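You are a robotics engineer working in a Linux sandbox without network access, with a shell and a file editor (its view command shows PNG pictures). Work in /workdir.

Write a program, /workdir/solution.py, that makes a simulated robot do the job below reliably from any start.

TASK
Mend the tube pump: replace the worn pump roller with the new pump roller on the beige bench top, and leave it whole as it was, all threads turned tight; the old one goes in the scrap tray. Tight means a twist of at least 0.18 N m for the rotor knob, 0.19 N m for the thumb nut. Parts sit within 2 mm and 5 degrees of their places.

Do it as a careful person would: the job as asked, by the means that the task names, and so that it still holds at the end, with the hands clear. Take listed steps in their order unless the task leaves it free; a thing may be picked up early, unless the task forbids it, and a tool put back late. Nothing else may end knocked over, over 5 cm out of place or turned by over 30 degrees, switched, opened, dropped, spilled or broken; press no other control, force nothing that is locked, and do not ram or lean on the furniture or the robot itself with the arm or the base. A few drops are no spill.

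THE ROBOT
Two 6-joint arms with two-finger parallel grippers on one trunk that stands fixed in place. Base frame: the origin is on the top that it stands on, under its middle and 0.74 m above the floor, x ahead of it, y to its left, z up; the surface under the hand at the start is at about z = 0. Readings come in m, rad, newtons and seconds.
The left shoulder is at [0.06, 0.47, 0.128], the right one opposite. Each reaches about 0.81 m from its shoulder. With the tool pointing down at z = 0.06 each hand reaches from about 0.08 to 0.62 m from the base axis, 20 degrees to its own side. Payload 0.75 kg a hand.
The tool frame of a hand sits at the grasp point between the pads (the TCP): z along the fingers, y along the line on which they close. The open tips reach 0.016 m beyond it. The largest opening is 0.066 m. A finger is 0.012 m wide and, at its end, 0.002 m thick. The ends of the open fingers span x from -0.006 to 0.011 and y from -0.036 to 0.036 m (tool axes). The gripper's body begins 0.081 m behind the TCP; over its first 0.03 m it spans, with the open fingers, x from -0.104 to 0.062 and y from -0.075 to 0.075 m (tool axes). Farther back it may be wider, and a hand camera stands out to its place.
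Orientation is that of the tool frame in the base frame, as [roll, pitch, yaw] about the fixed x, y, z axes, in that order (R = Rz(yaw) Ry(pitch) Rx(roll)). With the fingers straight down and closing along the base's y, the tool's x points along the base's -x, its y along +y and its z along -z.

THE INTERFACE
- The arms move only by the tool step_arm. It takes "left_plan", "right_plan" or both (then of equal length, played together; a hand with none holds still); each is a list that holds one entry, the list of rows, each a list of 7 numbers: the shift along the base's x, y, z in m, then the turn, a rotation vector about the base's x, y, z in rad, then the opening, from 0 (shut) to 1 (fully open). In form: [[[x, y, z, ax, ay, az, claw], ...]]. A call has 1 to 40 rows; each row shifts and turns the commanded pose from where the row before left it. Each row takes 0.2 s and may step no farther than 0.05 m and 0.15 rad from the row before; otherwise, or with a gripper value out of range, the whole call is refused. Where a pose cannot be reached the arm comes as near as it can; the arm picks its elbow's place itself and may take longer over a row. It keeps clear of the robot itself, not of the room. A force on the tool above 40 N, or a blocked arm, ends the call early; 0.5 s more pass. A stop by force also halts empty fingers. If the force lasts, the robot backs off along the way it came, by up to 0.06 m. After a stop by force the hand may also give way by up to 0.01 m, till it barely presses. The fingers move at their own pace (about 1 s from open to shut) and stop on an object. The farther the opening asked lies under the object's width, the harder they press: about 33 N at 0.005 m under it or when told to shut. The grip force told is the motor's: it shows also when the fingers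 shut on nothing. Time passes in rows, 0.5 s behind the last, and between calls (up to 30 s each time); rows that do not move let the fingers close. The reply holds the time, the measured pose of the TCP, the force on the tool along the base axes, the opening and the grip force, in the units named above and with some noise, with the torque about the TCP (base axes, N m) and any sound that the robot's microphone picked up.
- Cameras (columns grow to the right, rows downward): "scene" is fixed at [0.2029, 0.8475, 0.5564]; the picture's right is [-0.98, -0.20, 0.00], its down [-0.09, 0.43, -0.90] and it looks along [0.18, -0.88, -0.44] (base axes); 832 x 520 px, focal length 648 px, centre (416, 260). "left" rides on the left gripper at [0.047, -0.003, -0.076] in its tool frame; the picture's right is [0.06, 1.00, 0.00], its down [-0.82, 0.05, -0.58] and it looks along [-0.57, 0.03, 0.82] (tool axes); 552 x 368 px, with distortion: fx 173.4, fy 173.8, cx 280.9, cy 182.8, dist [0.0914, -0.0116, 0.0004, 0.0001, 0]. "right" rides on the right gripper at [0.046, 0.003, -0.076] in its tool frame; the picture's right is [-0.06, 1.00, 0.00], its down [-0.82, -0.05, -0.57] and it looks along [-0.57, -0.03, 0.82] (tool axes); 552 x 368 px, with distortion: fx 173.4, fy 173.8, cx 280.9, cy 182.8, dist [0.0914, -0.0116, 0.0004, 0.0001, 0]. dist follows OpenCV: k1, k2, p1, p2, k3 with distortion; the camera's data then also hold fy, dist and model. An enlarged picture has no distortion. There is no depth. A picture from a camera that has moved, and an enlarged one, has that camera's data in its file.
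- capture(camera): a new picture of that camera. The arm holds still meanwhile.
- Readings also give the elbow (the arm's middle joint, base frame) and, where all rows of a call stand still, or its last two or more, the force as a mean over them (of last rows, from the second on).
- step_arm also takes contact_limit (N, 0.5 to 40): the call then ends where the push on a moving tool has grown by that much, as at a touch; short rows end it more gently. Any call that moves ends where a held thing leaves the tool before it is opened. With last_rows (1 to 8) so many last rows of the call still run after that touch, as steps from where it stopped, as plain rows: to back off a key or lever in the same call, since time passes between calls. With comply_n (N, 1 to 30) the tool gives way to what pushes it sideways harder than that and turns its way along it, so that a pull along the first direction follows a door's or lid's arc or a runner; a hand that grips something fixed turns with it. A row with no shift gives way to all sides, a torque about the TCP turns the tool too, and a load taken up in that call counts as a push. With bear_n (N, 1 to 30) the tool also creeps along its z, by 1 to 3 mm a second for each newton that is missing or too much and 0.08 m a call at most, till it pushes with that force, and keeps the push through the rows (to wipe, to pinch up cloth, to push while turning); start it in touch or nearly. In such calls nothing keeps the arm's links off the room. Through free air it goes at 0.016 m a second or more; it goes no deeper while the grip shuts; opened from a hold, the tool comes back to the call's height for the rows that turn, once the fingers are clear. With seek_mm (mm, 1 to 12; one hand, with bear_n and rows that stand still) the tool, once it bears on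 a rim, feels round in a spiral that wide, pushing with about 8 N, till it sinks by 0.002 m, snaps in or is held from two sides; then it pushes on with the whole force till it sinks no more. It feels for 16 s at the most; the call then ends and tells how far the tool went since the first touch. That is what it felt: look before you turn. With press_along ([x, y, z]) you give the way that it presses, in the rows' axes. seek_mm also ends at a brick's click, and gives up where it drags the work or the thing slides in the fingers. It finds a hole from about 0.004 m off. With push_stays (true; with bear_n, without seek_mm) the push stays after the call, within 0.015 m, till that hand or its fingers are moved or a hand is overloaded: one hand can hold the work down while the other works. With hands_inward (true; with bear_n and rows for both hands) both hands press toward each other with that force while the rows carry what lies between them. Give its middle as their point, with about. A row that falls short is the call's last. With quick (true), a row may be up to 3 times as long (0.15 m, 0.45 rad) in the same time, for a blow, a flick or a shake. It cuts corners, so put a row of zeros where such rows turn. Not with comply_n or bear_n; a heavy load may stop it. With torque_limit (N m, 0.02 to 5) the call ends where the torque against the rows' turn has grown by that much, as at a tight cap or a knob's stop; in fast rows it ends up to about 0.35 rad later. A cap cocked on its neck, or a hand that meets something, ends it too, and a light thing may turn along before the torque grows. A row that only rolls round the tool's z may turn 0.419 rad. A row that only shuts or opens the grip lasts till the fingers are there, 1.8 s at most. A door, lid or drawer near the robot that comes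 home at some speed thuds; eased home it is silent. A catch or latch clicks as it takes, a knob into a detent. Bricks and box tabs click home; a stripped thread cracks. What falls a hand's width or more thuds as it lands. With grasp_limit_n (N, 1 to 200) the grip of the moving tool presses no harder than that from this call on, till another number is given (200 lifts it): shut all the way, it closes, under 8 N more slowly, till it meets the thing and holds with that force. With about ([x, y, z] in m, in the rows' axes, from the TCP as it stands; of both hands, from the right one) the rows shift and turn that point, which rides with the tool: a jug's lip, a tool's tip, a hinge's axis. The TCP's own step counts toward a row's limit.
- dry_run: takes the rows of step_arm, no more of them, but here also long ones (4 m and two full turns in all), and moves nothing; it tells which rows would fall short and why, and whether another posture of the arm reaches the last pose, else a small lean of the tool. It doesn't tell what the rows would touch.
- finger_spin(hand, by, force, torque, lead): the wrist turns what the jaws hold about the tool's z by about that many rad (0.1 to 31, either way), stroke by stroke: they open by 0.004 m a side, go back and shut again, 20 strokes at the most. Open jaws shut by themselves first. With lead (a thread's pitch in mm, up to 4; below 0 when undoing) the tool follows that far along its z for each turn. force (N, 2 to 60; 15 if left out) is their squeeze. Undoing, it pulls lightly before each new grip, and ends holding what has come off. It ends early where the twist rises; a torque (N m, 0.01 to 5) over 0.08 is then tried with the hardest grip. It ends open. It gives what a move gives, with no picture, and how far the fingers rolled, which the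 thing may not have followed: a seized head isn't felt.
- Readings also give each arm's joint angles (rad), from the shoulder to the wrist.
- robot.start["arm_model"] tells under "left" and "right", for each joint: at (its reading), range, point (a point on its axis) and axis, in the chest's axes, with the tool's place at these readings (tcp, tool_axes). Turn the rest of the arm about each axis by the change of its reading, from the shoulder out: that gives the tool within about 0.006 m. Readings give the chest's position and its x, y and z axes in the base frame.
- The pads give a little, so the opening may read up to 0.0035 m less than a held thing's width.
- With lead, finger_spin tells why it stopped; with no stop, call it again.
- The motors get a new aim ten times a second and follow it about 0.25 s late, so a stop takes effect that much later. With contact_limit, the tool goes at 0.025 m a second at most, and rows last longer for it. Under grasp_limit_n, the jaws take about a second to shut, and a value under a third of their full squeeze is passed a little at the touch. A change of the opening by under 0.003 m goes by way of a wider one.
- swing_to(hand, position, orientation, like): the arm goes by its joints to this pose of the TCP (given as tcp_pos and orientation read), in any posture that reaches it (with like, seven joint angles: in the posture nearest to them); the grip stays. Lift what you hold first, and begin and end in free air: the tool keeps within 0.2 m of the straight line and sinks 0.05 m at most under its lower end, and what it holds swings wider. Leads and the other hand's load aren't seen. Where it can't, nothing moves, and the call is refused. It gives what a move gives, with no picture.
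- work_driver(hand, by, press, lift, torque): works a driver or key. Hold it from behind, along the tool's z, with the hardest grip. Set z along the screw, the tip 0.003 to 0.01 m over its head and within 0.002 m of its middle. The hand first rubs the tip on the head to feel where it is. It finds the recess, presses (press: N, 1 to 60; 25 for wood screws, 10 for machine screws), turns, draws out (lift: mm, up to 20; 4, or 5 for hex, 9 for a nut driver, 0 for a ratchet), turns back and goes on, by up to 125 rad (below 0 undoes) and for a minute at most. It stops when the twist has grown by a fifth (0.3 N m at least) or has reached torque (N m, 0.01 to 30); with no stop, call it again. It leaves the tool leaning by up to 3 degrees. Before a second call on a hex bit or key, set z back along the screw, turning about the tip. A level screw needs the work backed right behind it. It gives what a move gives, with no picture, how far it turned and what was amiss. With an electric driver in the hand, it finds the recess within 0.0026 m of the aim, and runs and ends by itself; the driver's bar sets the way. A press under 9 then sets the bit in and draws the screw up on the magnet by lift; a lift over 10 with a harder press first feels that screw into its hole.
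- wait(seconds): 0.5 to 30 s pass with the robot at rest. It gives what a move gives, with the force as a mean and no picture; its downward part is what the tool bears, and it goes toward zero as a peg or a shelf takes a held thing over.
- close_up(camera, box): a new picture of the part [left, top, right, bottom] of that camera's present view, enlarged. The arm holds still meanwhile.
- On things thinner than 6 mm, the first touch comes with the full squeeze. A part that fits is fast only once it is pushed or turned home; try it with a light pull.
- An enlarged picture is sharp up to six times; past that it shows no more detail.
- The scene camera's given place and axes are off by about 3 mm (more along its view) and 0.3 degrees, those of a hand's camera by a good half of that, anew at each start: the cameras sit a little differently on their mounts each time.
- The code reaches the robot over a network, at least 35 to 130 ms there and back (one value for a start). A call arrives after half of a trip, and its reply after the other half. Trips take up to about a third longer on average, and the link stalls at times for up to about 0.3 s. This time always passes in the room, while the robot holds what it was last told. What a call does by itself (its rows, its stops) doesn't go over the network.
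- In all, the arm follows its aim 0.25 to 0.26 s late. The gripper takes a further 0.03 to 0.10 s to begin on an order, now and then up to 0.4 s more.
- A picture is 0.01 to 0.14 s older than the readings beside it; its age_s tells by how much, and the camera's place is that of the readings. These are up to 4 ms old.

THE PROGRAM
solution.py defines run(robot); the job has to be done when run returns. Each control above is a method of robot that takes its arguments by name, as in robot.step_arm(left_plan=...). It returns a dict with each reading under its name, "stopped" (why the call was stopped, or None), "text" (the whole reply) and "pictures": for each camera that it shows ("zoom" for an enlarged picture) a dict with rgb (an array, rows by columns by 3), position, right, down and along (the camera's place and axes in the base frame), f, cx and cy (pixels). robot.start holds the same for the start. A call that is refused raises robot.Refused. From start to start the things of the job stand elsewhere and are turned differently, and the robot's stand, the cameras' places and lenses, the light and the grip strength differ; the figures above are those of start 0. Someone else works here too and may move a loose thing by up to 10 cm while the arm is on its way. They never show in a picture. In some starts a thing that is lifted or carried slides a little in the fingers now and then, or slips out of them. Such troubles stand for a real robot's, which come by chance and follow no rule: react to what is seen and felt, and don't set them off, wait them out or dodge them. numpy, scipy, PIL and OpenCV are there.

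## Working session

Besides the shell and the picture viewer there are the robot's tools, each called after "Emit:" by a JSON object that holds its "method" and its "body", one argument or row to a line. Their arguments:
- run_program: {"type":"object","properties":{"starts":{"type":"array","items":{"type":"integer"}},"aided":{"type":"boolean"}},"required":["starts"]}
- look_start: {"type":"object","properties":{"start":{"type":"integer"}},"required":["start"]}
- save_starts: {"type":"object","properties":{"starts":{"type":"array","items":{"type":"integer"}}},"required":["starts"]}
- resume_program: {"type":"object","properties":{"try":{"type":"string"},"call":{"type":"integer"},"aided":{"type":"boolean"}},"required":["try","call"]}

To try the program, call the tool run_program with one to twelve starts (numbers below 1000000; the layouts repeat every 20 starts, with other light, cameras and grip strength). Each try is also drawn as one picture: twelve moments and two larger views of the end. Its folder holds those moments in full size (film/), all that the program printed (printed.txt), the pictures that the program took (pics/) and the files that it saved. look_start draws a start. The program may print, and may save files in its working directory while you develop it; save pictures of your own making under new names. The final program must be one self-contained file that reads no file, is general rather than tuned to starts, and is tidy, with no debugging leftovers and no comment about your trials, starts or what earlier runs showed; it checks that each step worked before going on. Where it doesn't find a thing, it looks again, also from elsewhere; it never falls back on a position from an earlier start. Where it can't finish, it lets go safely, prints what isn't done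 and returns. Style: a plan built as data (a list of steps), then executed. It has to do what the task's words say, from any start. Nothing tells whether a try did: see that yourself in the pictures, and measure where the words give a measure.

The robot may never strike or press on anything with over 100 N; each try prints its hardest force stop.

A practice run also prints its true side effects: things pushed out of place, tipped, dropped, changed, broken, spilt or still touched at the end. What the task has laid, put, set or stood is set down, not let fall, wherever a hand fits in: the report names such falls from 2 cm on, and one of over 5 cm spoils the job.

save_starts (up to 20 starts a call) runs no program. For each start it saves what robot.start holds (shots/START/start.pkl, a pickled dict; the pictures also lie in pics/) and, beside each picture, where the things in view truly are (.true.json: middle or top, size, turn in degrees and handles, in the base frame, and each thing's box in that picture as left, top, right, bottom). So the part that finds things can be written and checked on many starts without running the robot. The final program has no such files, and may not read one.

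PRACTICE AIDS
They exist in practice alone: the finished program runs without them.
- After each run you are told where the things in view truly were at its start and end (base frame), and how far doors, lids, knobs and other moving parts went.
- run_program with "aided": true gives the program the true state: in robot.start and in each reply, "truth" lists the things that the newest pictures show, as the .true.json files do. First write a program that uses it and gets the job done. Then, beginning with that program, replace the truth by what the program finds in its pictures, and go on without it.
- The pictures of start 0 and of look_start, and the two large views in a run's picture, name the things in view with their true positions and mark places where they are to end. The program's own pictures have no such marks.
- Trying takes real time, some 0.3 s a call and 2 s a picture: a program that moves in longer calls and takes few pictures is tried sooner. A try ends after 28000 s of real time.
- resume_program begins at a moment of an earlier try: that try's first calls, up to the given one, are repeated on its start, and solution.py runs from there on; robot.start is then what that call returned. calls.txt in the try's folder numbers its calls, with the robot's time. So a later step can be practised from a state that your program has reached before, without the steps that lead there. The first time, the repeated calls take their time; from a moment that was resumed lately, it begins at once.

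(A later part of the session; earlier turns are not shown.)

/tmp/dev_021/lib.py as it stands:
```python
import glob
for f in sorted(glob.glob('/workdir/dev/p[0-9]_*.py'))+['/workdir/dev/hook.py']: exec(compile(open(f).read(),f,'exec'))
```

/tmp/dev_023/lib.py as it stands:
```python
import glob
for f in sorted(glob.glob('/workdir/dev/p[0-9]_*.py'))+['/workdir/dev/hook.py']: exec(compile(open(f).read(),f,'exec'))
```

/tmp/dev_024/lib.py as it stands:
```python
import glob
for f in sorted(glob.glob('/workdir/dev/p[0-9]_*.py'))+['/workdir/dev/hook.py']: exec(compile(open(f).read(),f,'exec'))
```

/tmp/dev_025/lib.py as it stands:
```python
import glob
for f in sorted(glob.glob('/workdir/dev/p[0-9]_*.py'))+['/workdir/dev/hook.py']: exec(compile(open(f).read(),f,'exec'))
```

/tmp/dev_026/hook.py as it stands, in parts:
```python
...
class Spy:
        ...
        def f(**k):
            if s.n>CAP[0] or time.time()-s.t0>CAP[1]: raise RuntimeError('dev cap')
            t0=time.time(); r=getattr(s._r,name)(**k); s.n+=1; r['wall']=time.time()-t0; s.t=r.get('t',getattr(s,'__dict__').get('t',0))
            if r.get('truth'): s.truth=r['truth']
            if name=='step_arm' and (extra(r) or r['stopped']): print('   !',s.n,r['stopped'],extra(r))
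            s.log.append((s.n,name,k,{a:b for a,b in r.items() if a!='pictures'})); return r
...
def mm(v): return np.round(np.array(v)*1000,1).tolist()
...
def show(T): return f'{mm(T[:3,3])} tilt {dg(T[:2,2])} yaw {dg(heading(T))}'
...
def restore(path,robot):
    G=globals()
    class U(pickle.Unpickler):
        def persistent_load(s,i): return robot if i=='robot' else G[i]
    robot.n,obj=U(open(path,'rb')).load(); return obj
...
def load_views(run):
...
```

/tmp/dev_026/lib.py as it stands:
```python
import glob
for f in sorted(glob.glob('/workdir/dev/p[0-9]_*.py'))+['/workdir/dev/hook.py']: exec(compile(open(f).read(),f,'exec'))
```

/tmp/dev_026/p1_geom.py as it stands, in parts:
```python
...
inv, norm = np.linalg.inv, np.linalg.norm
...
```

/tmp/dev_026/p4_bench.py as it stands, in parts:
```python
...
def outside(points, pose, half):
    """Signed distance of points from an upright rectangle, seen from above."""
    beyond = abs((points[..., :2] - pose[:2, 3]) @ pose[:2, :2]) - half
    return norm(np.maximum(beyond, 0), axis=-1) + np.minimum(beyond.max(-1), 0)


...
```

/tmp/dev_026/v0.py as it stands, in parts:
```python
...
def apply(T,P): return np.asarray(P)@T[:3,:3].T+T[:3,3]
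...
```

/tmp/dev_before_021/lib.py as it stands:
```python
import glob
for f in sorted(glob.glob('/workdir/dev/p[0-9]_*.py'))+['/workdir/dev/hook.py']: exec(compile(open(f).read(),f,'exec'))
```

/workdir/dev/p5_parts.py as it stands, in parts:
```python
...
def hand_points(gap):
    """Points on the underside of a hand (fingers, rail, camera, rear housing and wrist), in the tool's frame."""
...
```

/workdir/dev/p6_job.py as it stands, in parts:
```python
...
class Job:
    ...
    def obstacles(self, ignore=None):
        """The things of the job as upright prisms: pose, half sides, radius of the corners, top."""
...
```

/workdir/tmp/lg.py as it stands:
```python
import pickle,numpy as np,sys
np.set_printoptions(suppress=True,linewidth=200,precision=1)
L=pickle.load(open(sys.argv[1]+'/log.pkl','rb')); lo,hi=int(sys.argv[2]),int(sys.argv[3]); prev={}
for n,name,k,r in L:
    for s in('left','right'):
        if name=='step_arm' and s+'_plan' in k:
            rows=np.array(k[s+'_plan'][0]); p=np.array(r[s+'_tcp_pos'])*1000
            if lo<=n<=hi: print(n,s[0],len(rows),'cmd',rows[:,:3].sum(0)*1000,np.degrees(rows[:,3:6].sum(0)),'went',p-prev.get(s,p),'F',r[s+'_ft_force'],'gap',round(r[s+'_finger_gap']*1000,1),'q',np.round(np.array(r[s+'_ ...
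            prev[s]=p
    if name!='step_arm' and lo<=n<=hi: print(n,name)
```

View /workdir/tmp/a.png

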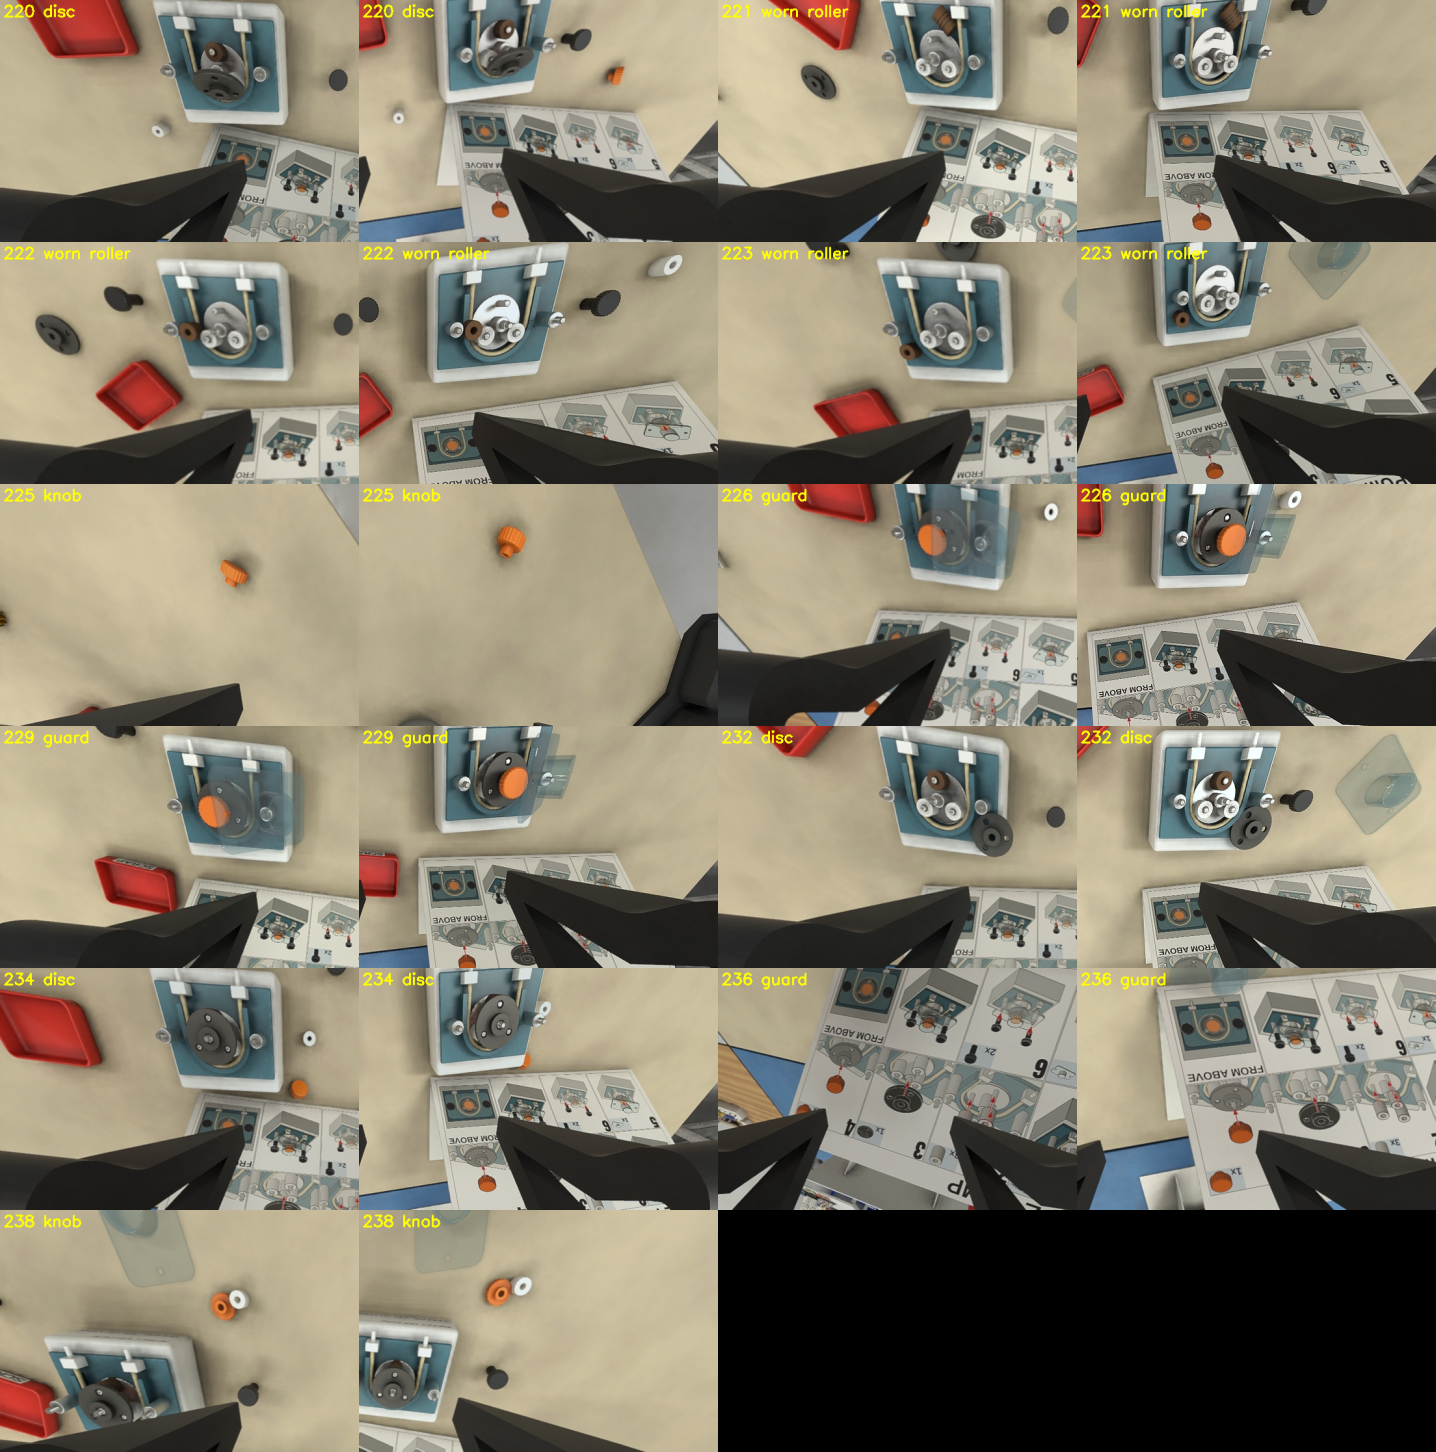

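```bash
cd /workdir && for s in 234 239; do echo == $s; n=$(grep -n "passed its limit" runs/028_start$s/trace.txt | head -1 | cut -d: -f1); sed -n "$((n-14)),$((n+3))p" runs/028_start$s/trace.txt | grep -v "fit_resting 0.[0-5]" | cut -c1-200; c=$(grep "passed its limit" runs/028_start$s/trace.txt | head -1 | awk '{print $2}'); python3 tmp/lg.py runs/028_start$s $((c-7)) $((c+1)) | cut -c1-200; done
```

```text
== 234
[495-496 t761] sight(right worn roller) True F[-1.0, -1.0, -1.0] gap 65.9
[491-496 t761] find(worn roller) 
      v129 fit_resting 0.92/36 moved [1.2, -2.1, -0.0] [-0.0, -0.0, -0.0]
[498-499 t766] sight(left new roller) True F[-1.0, 1.0, -2.0] gap 66.0
[496-499 t766] find(new roller) 
[451-499 t766] look_round() 
STATE look_round_ call 499
===== scrap worn roller
[499-499 t766] best_grip(worn roller) 12.1159 right [-6.5, 0.0, 25.5] tilt [41.1, 0.0] yaw 180.0
[499-499 t766] best_grip(worn roller) 26.5125 right [10.4, 6.0, 18.0] tilt [-49.6, -28.6] yaw -150.0
[499-499 t766] best_grip(worn roller) 12.1159 right [-6.5, 0.0, 25.5] tilt [41.1, 0.0] yaw 180.0
      v130 fit_resting 0.89/99 moved [-0.3, 0.1, 0.4] [-0.0, 0.1, -0.1]
[503-504 t812] sight(right worn roller) True F[-1.0, -7.0, 23.0] gap 37.2
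   ! 505 stopped in row 2 (right hand): the force on the tool passed its limit at 44 N (the readings are from after the stop); the commanded pose is now the measured one stopped in row 2 (right hand):
[499-505 t813] pick(worn roller) RAISED Trouble the right arm stopped: stopped in row 2 (right hand): the force on the tool passed its limit at 44 N (the readings are from after the stop); the command
[499-505 t813] stand_up(worn roller) RAISED Trouble the right arm stopped: stopped in row 2 (right hand): the force on the tool passed its limit at 44 N (the readings are from after the stop); the com
Trouble: the right arm stopped: stopped in row 2 (right hand): the force on the tool passed its limit at 44 N (the readings are from after the stop); the commanded pose is now the measured one
498 l 8 cmd [ 101.9 -112.8   -1.9] [  0.2   0.8 -49.5] went [  96.5 -106.9   -7.2] F [-0.7, 1.3, -1.8] gap 66.0 q [0.89, -0.16, 1.46, -0.01, 1.86, -0.07] 
499 close_up
500 l 8 cmd [-97.6 107.5   4.5] [-0.5 -1.1 49.8] went [-92.2 100.7   7.4] F [1.8, -0.7, 2.8] gap 66.0 q [0.96, -0.6, 1.78, -0.02, 1.95, 0.85] 
501 r 40 cmd [124.9 309.3   1.4] [-58.3 -57.9 185. ] went [121.4 304.7  -4.8] F [-0.2, -3.7, -1.2] gap 38.4 q [1.32, 0.08, 1.35, -0.6, 1.25, -2.26] 
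502 r 7 cmd [   1.4   12.1 -164.9] [-2.6 -2.5  5.9] went [   1.3   15.5 -157.1] F [0.3, 0.1, 1.7] gap 38.4 q [1.32, 0.16, 1.79, -0.84, 0.8, -1.95] 
503 r 4 cmd [   1.3    2.4 -105.3] [ 1.2 -0.1  1.4] went [ 15.6   3.  -79.5] F [-0.6, -7.0, 22.9] gap 37.2 q [1.29, 0.29, 1.94, -1.24, 0.58, -1.46] 
504 close_up
505 r 2 cmd [-15.2  -0.2 -47.6] [-4.   1.5  2. ] went [ 5.8 -0.8 -0.5] F [0.7, -0.9, 3.1] gap 39.2 q [1.28, 0.3, 1.94, -1.27, 0.58, -1.41] ['stopped in row 2 (right hand): the force on the tool passed
506 r 17 cmd [  3.6  -7.  242.7] [-0.2 -0.1 -2.4] went [  0.6   2.2 230.8] F [-0.3, 0.3, -1.5] gap 37.6 q [1.29, 0.1, 1.38, -0.67, 1.09, -2.25] 
== 239
      v113 fit_resting 1.00/48 moved [-0.3, 0.5, 0.0] [-0.0, -0.0, 17.6]
      v113 fit_resting 1.00/48 moved [-0.3, 0.5, -0.0] [-0.0, 0.0, -11.7]
      v113 fit_resting 1.00/48 moved [-0.3, 0.5, 0.0] [-0.0, 0.0, -40.8]
[475-476 t719] sight(left new roller) True F[0.0, 1.0, -1.0] gap 65.8
[473-476 t719] find(new roller) 
[428-476 t719] look_round() 
STATE look_round_ call 476
===== put_on new roller
[476-476 t719] best_grip(new roller) 2.7187 left [-7.2, 0.0, 25.0] tilt [43.8, 0.0] yaw 180.0
[476-476 t719] best_grip(new roller) 4.6957 left [12.0, 0.0, 12.0] tilt [-57.3, 0.0] yaw 0.0
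[476-476 t719] best_grip(new roller) 2.7187 left [-7.2, 0.0, 25.0] tilt [43.8, 0.0] yaw 180.0
      v114 fit_resting 0.98/130 moved [-1.7, -0.8, -0.4] [-0.0, -0.0, 0.1]
[478-479 t754] sight(left new roller) True F[-2.0, 3.0, 7.0] gap 37.9
   ! 480 stopped in row 1 (left hand): the force on the tool passed its limit at 53 N (the readings are from after the stop); the commanded pose is now the measured one stopped in row 1 (left hand): t
[476-480 t755] pick(new roller) RAISED Trouble the left arm stopped: stopped in row 1 (left hand): the force on the tool passed its limit at 53 N (the readings are from after the stop); the commanded 
[476-480 t755] stand_up(new roller) RAISED Trouble the left arm stopped: stopped in row 1 (left hand): the force on the tool passed its limit at 53 N (the readings are from after the stop); the comman
Trouble: the left arm stopped: stopped in row 1 (left hand): the force on the tool passed its limit at 53 N (the readings are from after the stop); the commanded pose is now the measured one
473 close_up
474 r 10 cmd [ -16.9 -122.1    2.3] [ -2.1  -1.1 -65.8] went [ -16.8 -119.     6. ] F [0.6, 1.0, 1.0] gap 65.8 q [0.94, -0.62, 1.79, 0.03, 1.98, 0.97] 
475 l 10 cmd [-12.3 -54.   -0.4] [  0.4  -2.  -65.1] went [-14.8 -51.3  -4.1] F [0.2, 0.6, -1.0] gap 65.8 q [1.15, -0.51, 1.75, 0.02, 1.88, 0.01] 
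476 close_up
477 l 13 cmd [  33.4  -71.8 -166.5] [38.1 10.8 -5.4] went [  32.2  -72.7 -161.4] F [0.1, -0.9, 1.1] gap 37.9 q [1.19, 0.16, 1.74, -0.04, 1.87, -0.1] 
478 l 4 cmd [   0.9    0.3 -107.1] [1.4 0.1 1.1] went [   1.9   -2.2 -107.5] F [-1.5, 3.2, 6.7] gap 37.9 q [1.18, 0.35, 1.87, -0.04, 1.58, -0.08] 
479 close_up
480 l 1 cmd [ -2.8   1.7 -21.9] [-0.1 -0.5  0.3] went [ 2.2  1.1 -4.9] F [-1.8, 2.1, -0.5] gap 37.9 q [1.17, 0.34, 1.89, -0.03, 1.54, -0.11] ['stopped in row 1 (left hand): the force on the tool passe
481 r 1 cmd [-0.1 -0.3 -2.6] [ 0.  0. -0.] went [-1.2 -1.3 -2.1] F [0.5, 0.5, 1.7] gap 65.8 q [0.94, -0.62, 1.8, 0.03, 1.98, 0.97] 
```

View /workdir/runs/028_start239/film.png

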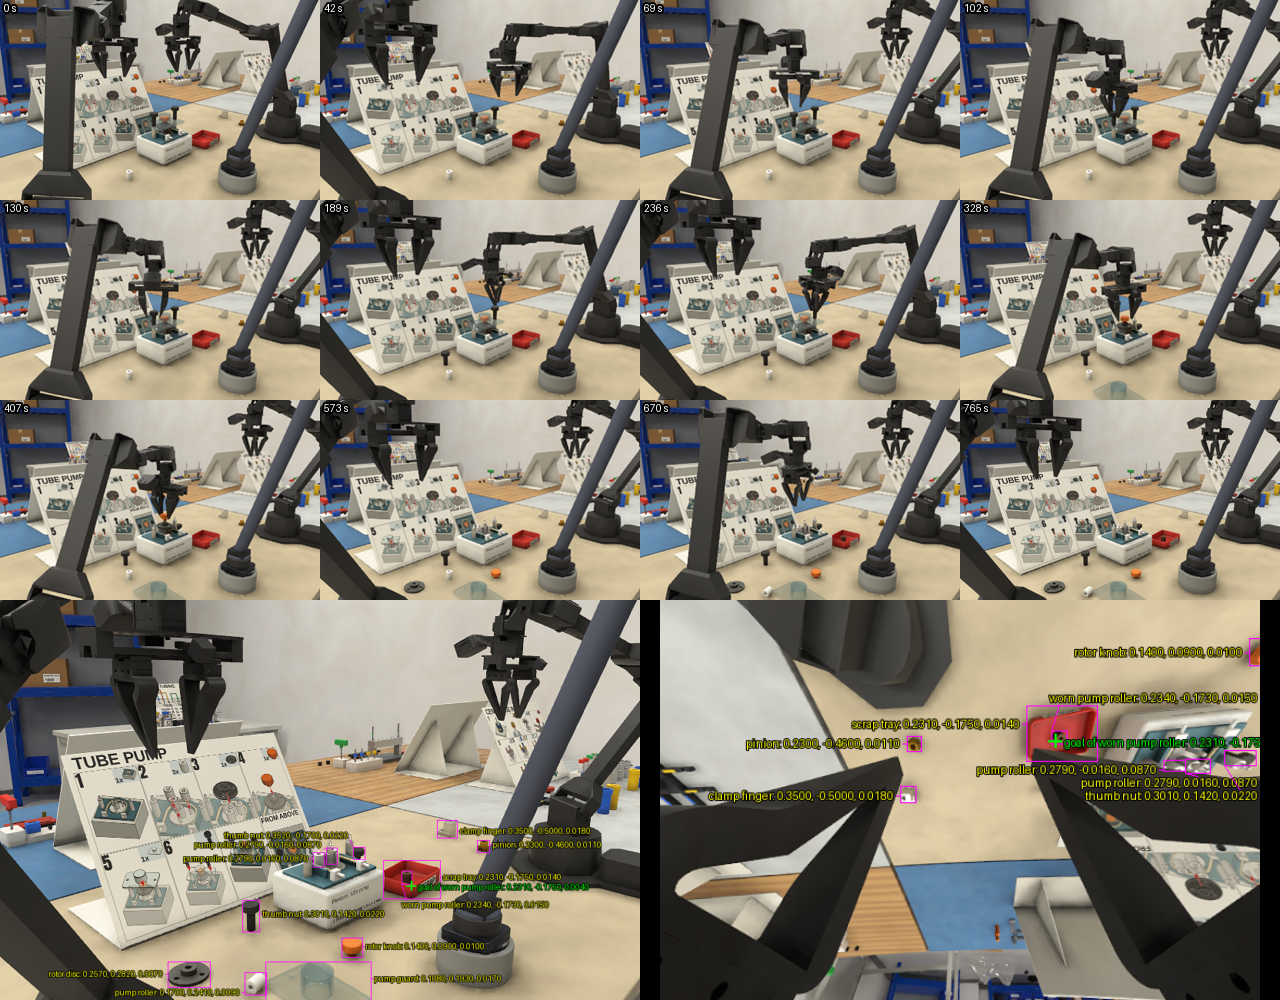

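```bash
cd /workdir && cat > tmp/b4.py <<'E'
exec(open('/workdir/dev/lib.py').read())
class R: pass
for run,vi in(('runs/028_start239',114),('runs/028_start234',130)):
    r=R(); job=restore(run+'/state_look_round_.pkl',r); V=load_views(run); v=V[vi]; tool=v.tool
    print(run,'tool',mm(tool[:3,3]),'x',tool[:3,0].round(2),'z',tool[:3,2].round(2),'pump',show(job.pump))
    hand=hand_points(.038); pts=apply(tool,hand)
    for pose,half,radius,top in job.obstacles():
        d=np.maximum(outside(pts,pose,half)-radius,pts[:,2]-top); 
        if d.min()<.04: print('  obstacle',mm(pose[:3,3]),half,radius,top,'gap',mm(d.min()),'hand pt',mm(hand[d.argmin()]))
    print('  lowest',mm(pts[:,2].min()),mm(hand[pts[:,2].argmin()]))
    for x,z in((-.104,-.081),(-.104,-.111),(-.13,-.111),(-.15,-.12),(.062,-.081)): print('   ',x,z,mm(apply(tool,(x,0,z))),mm(apply(inv(job.pump)@tool,(x,0,z))))
    L=pickle.load(open(run+'/log.pkl','rb'))
    for n,name,k,rr in L:
        if n in (v.n-1,v.n+1): s=v.side; print('  ',n,'F',rr[s+'_ft_force'],'T',rr[s+'_torque'])
E
python3 tmp/b4.py; ls runs/028_start239/film
```

```text
runs/028_start239 tool [173.4, 225.0, 53.2] x [-0.22  0.73  0.65] z [-0.2   0.62 -0.76] pump [269.5, 1.8, 0.0] tilt [0.0, 0.0] yaw -89.2
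  obstacle [269.5, 1.8, 0.0] (0.07, 0.065) 0 0.072 gap 6.1 hand pt [-115.0, -13.0, -98.0]
  obstacle [268.7, 51.8, 0.0] (0, 0) 0.006 0.119 gap 38.6 hand pt [-115.0, 26.0, -98.0]
  obstacle [105.6, 192.0, 1.3] (0.062, 0.04) 0 0.006310912641228656 gap 33.2 hand pt [-2.0, 21.0, 16.0]
  obstacle [105.6, 192.0, 1.3] (0, 0) 0.021 0.03531091264122866 gap 22.7 hand pt [-8.0, -31.0, -2.0]
  obstacle [139.7, 88.7, -0.0] (0, 0) 0.014 0.019969011778168778 gap 39.9 hand pt [-105.5, -26.0, -98.0]
  obstacle [167.7, 241.0, 9.0] (0, 0) 0.011 0.022 gap 17.5 hand pt [-2.0, 21.0, 16.0]
  lowest 39.5 [-2.0, 21.0, 16.0]
    -0.104 -0.081 [212.8, 99.4, 47.6] [-98.3, -55.2, 47.6]
    -0.104 -0.111 [218.9, 80.9, 70.5] [-79.8, -49.4, 70.5]
    -0.13 -0.111 [224.7, 61.9, 53.7] [-60.8, -43.9, 53.7]
    -0.15 -0.12 [230.9, 41.8, 47.6] [-40.5, -38.0, 47.6]
    0.062 -0.081 [175.9, 220.4, 155.1] [-219.9, -90.3, 155.1]
   478 F [-1.5, 3.2, 6.7] T [-1.05, -0.19, -0.09]
   480 F [-1.8, 2.1, -0.5] T [-0.06, 0.0, -0.04]
runs/028_start234 tool [303.4, -36.1, 78.5] x [0.62 0.28 0.74] z [ 0.64  0.36 -0.68] pump [325.0, 51.8, 0.0] tilt [0.0, 0.0] yaw -89.1
  obstacle [325.0, 51.8, 0.0] (0.07, 0.065) 0 0.072 gap -4.8 hand pt [-2.0, -19.7, 16.0]
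  obstacle [325.0, 51.8, 0.0] (0, 0) 0.036 0.085 gap 27.3 hand pt [8.0, -21.0, 16.0]
  obstacle [325.8, 1.9, 0.0] (0, 0) 0.006 0.119 gap 14.1 hand pt [8.0, -21.0, 16.0]
  lowest 59.0 [-115.0, 26.0, -98.0]
    -0.104 -0.081 [187.1, -94.2, 56.8] [143.8, -140.2, 56.8]
    -0.104 -0.111 [167.9, -105.0, 77.0] [154.4, -159.6, 77.0]
    -0.13 -0.111 [151.8, -112.3, 57.9] [161.3, -175.8, 57.9]
    -0.15 -0.12 [133.7, -121.1, 49.3] [169.8, -194.1, 49.3]
    0.062 -0.081 [289.7, -48.2, 178.9] [99.4, -36.9, 178.9]
   503 F [-0.6, -7.0, 22.9] T [0.42, -0.01, -0.06]
   505 F [0.7, -0.9, 3.1] T [0.15, 0.0, 0.07]
00_0s.png
01_42s.png
02_69s.png
03_102s.png
04_130s.png
05_189s.png
06_236s.png
07_328s.png
08_407s.png
09_573s.png
10_670s.png
11_765s.png
```

```bash
cd /workdir && python3 - <<'E'
import cv2,glob,numpy as np
fs=sorted(glob.glob('runs/028_start239/film/*'))
ims=[cv2.imread(f) for f in fs]
print([ (f.split('/')[-1],i.shape) for f,i in zip(fs,ims)])
a=[cv2.resize(ims[i][40:400,150:630],None,fx=1.4,fy=1.4,interpolation=cv2.INTER_CUBIC) for i in (2,5,6,8)]
cv2.imwrite('tmp/a.png',np.vstack([np.hstack(a[:2]),np.hstack(a[2:])]))
E
```

```text
[('00_0s.png', (400, 640, 3)), ('01_42s.png', (400, 640, 3)), ('02_69s.png', (400, 640, 3)), ('03_102s.png', (400, 640, 3)), ('04_130s.png', (400, 640, 3)), ('05_189s.png', (400, 640, 3)), ('06_236s.png', (400, 640, 3)), ('07_328s.png', (400, 640, 3)), ('08_407s.png', (400, 640, 3)), ('09_573s.png', (400, 640, 3)), ('10_670s.png', (400, 640, 3)), ('11_765s.png', (400, 640, 3))]
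```

View /workdir/tmp/a.png

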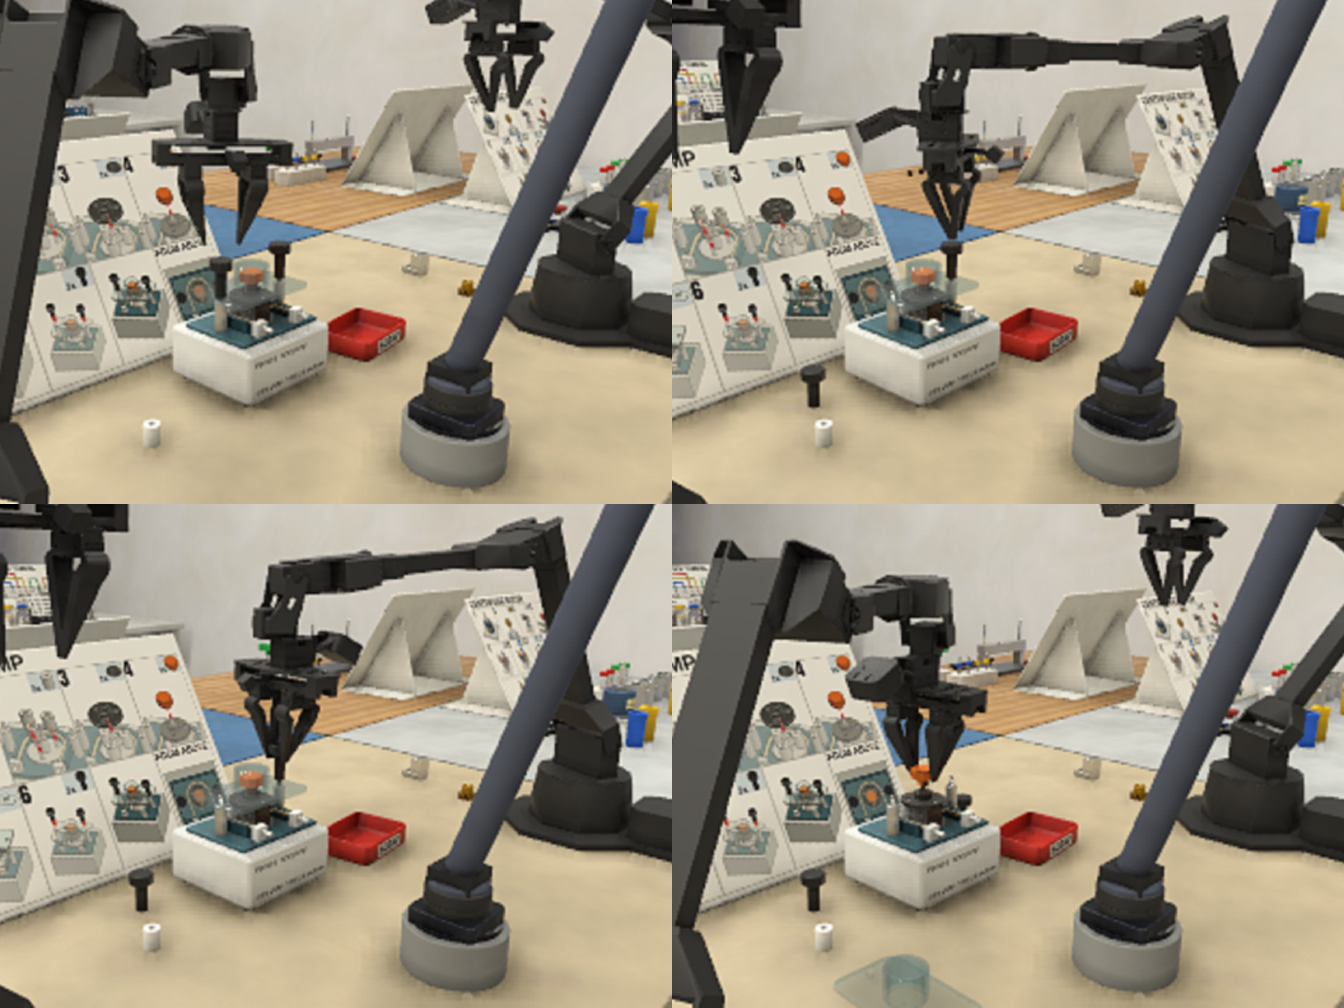

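```bash
cd /workdir; wc -l dev/p*.py
```

```text
  100 dev/p1_geom.py
  241 dev/p2_vision.py
  317 dev/p3_arm.py
   73 dev/p4_bench.py
  169 dev/p5_parts.py
  686 dev/p6_job.py
 1586 total
```

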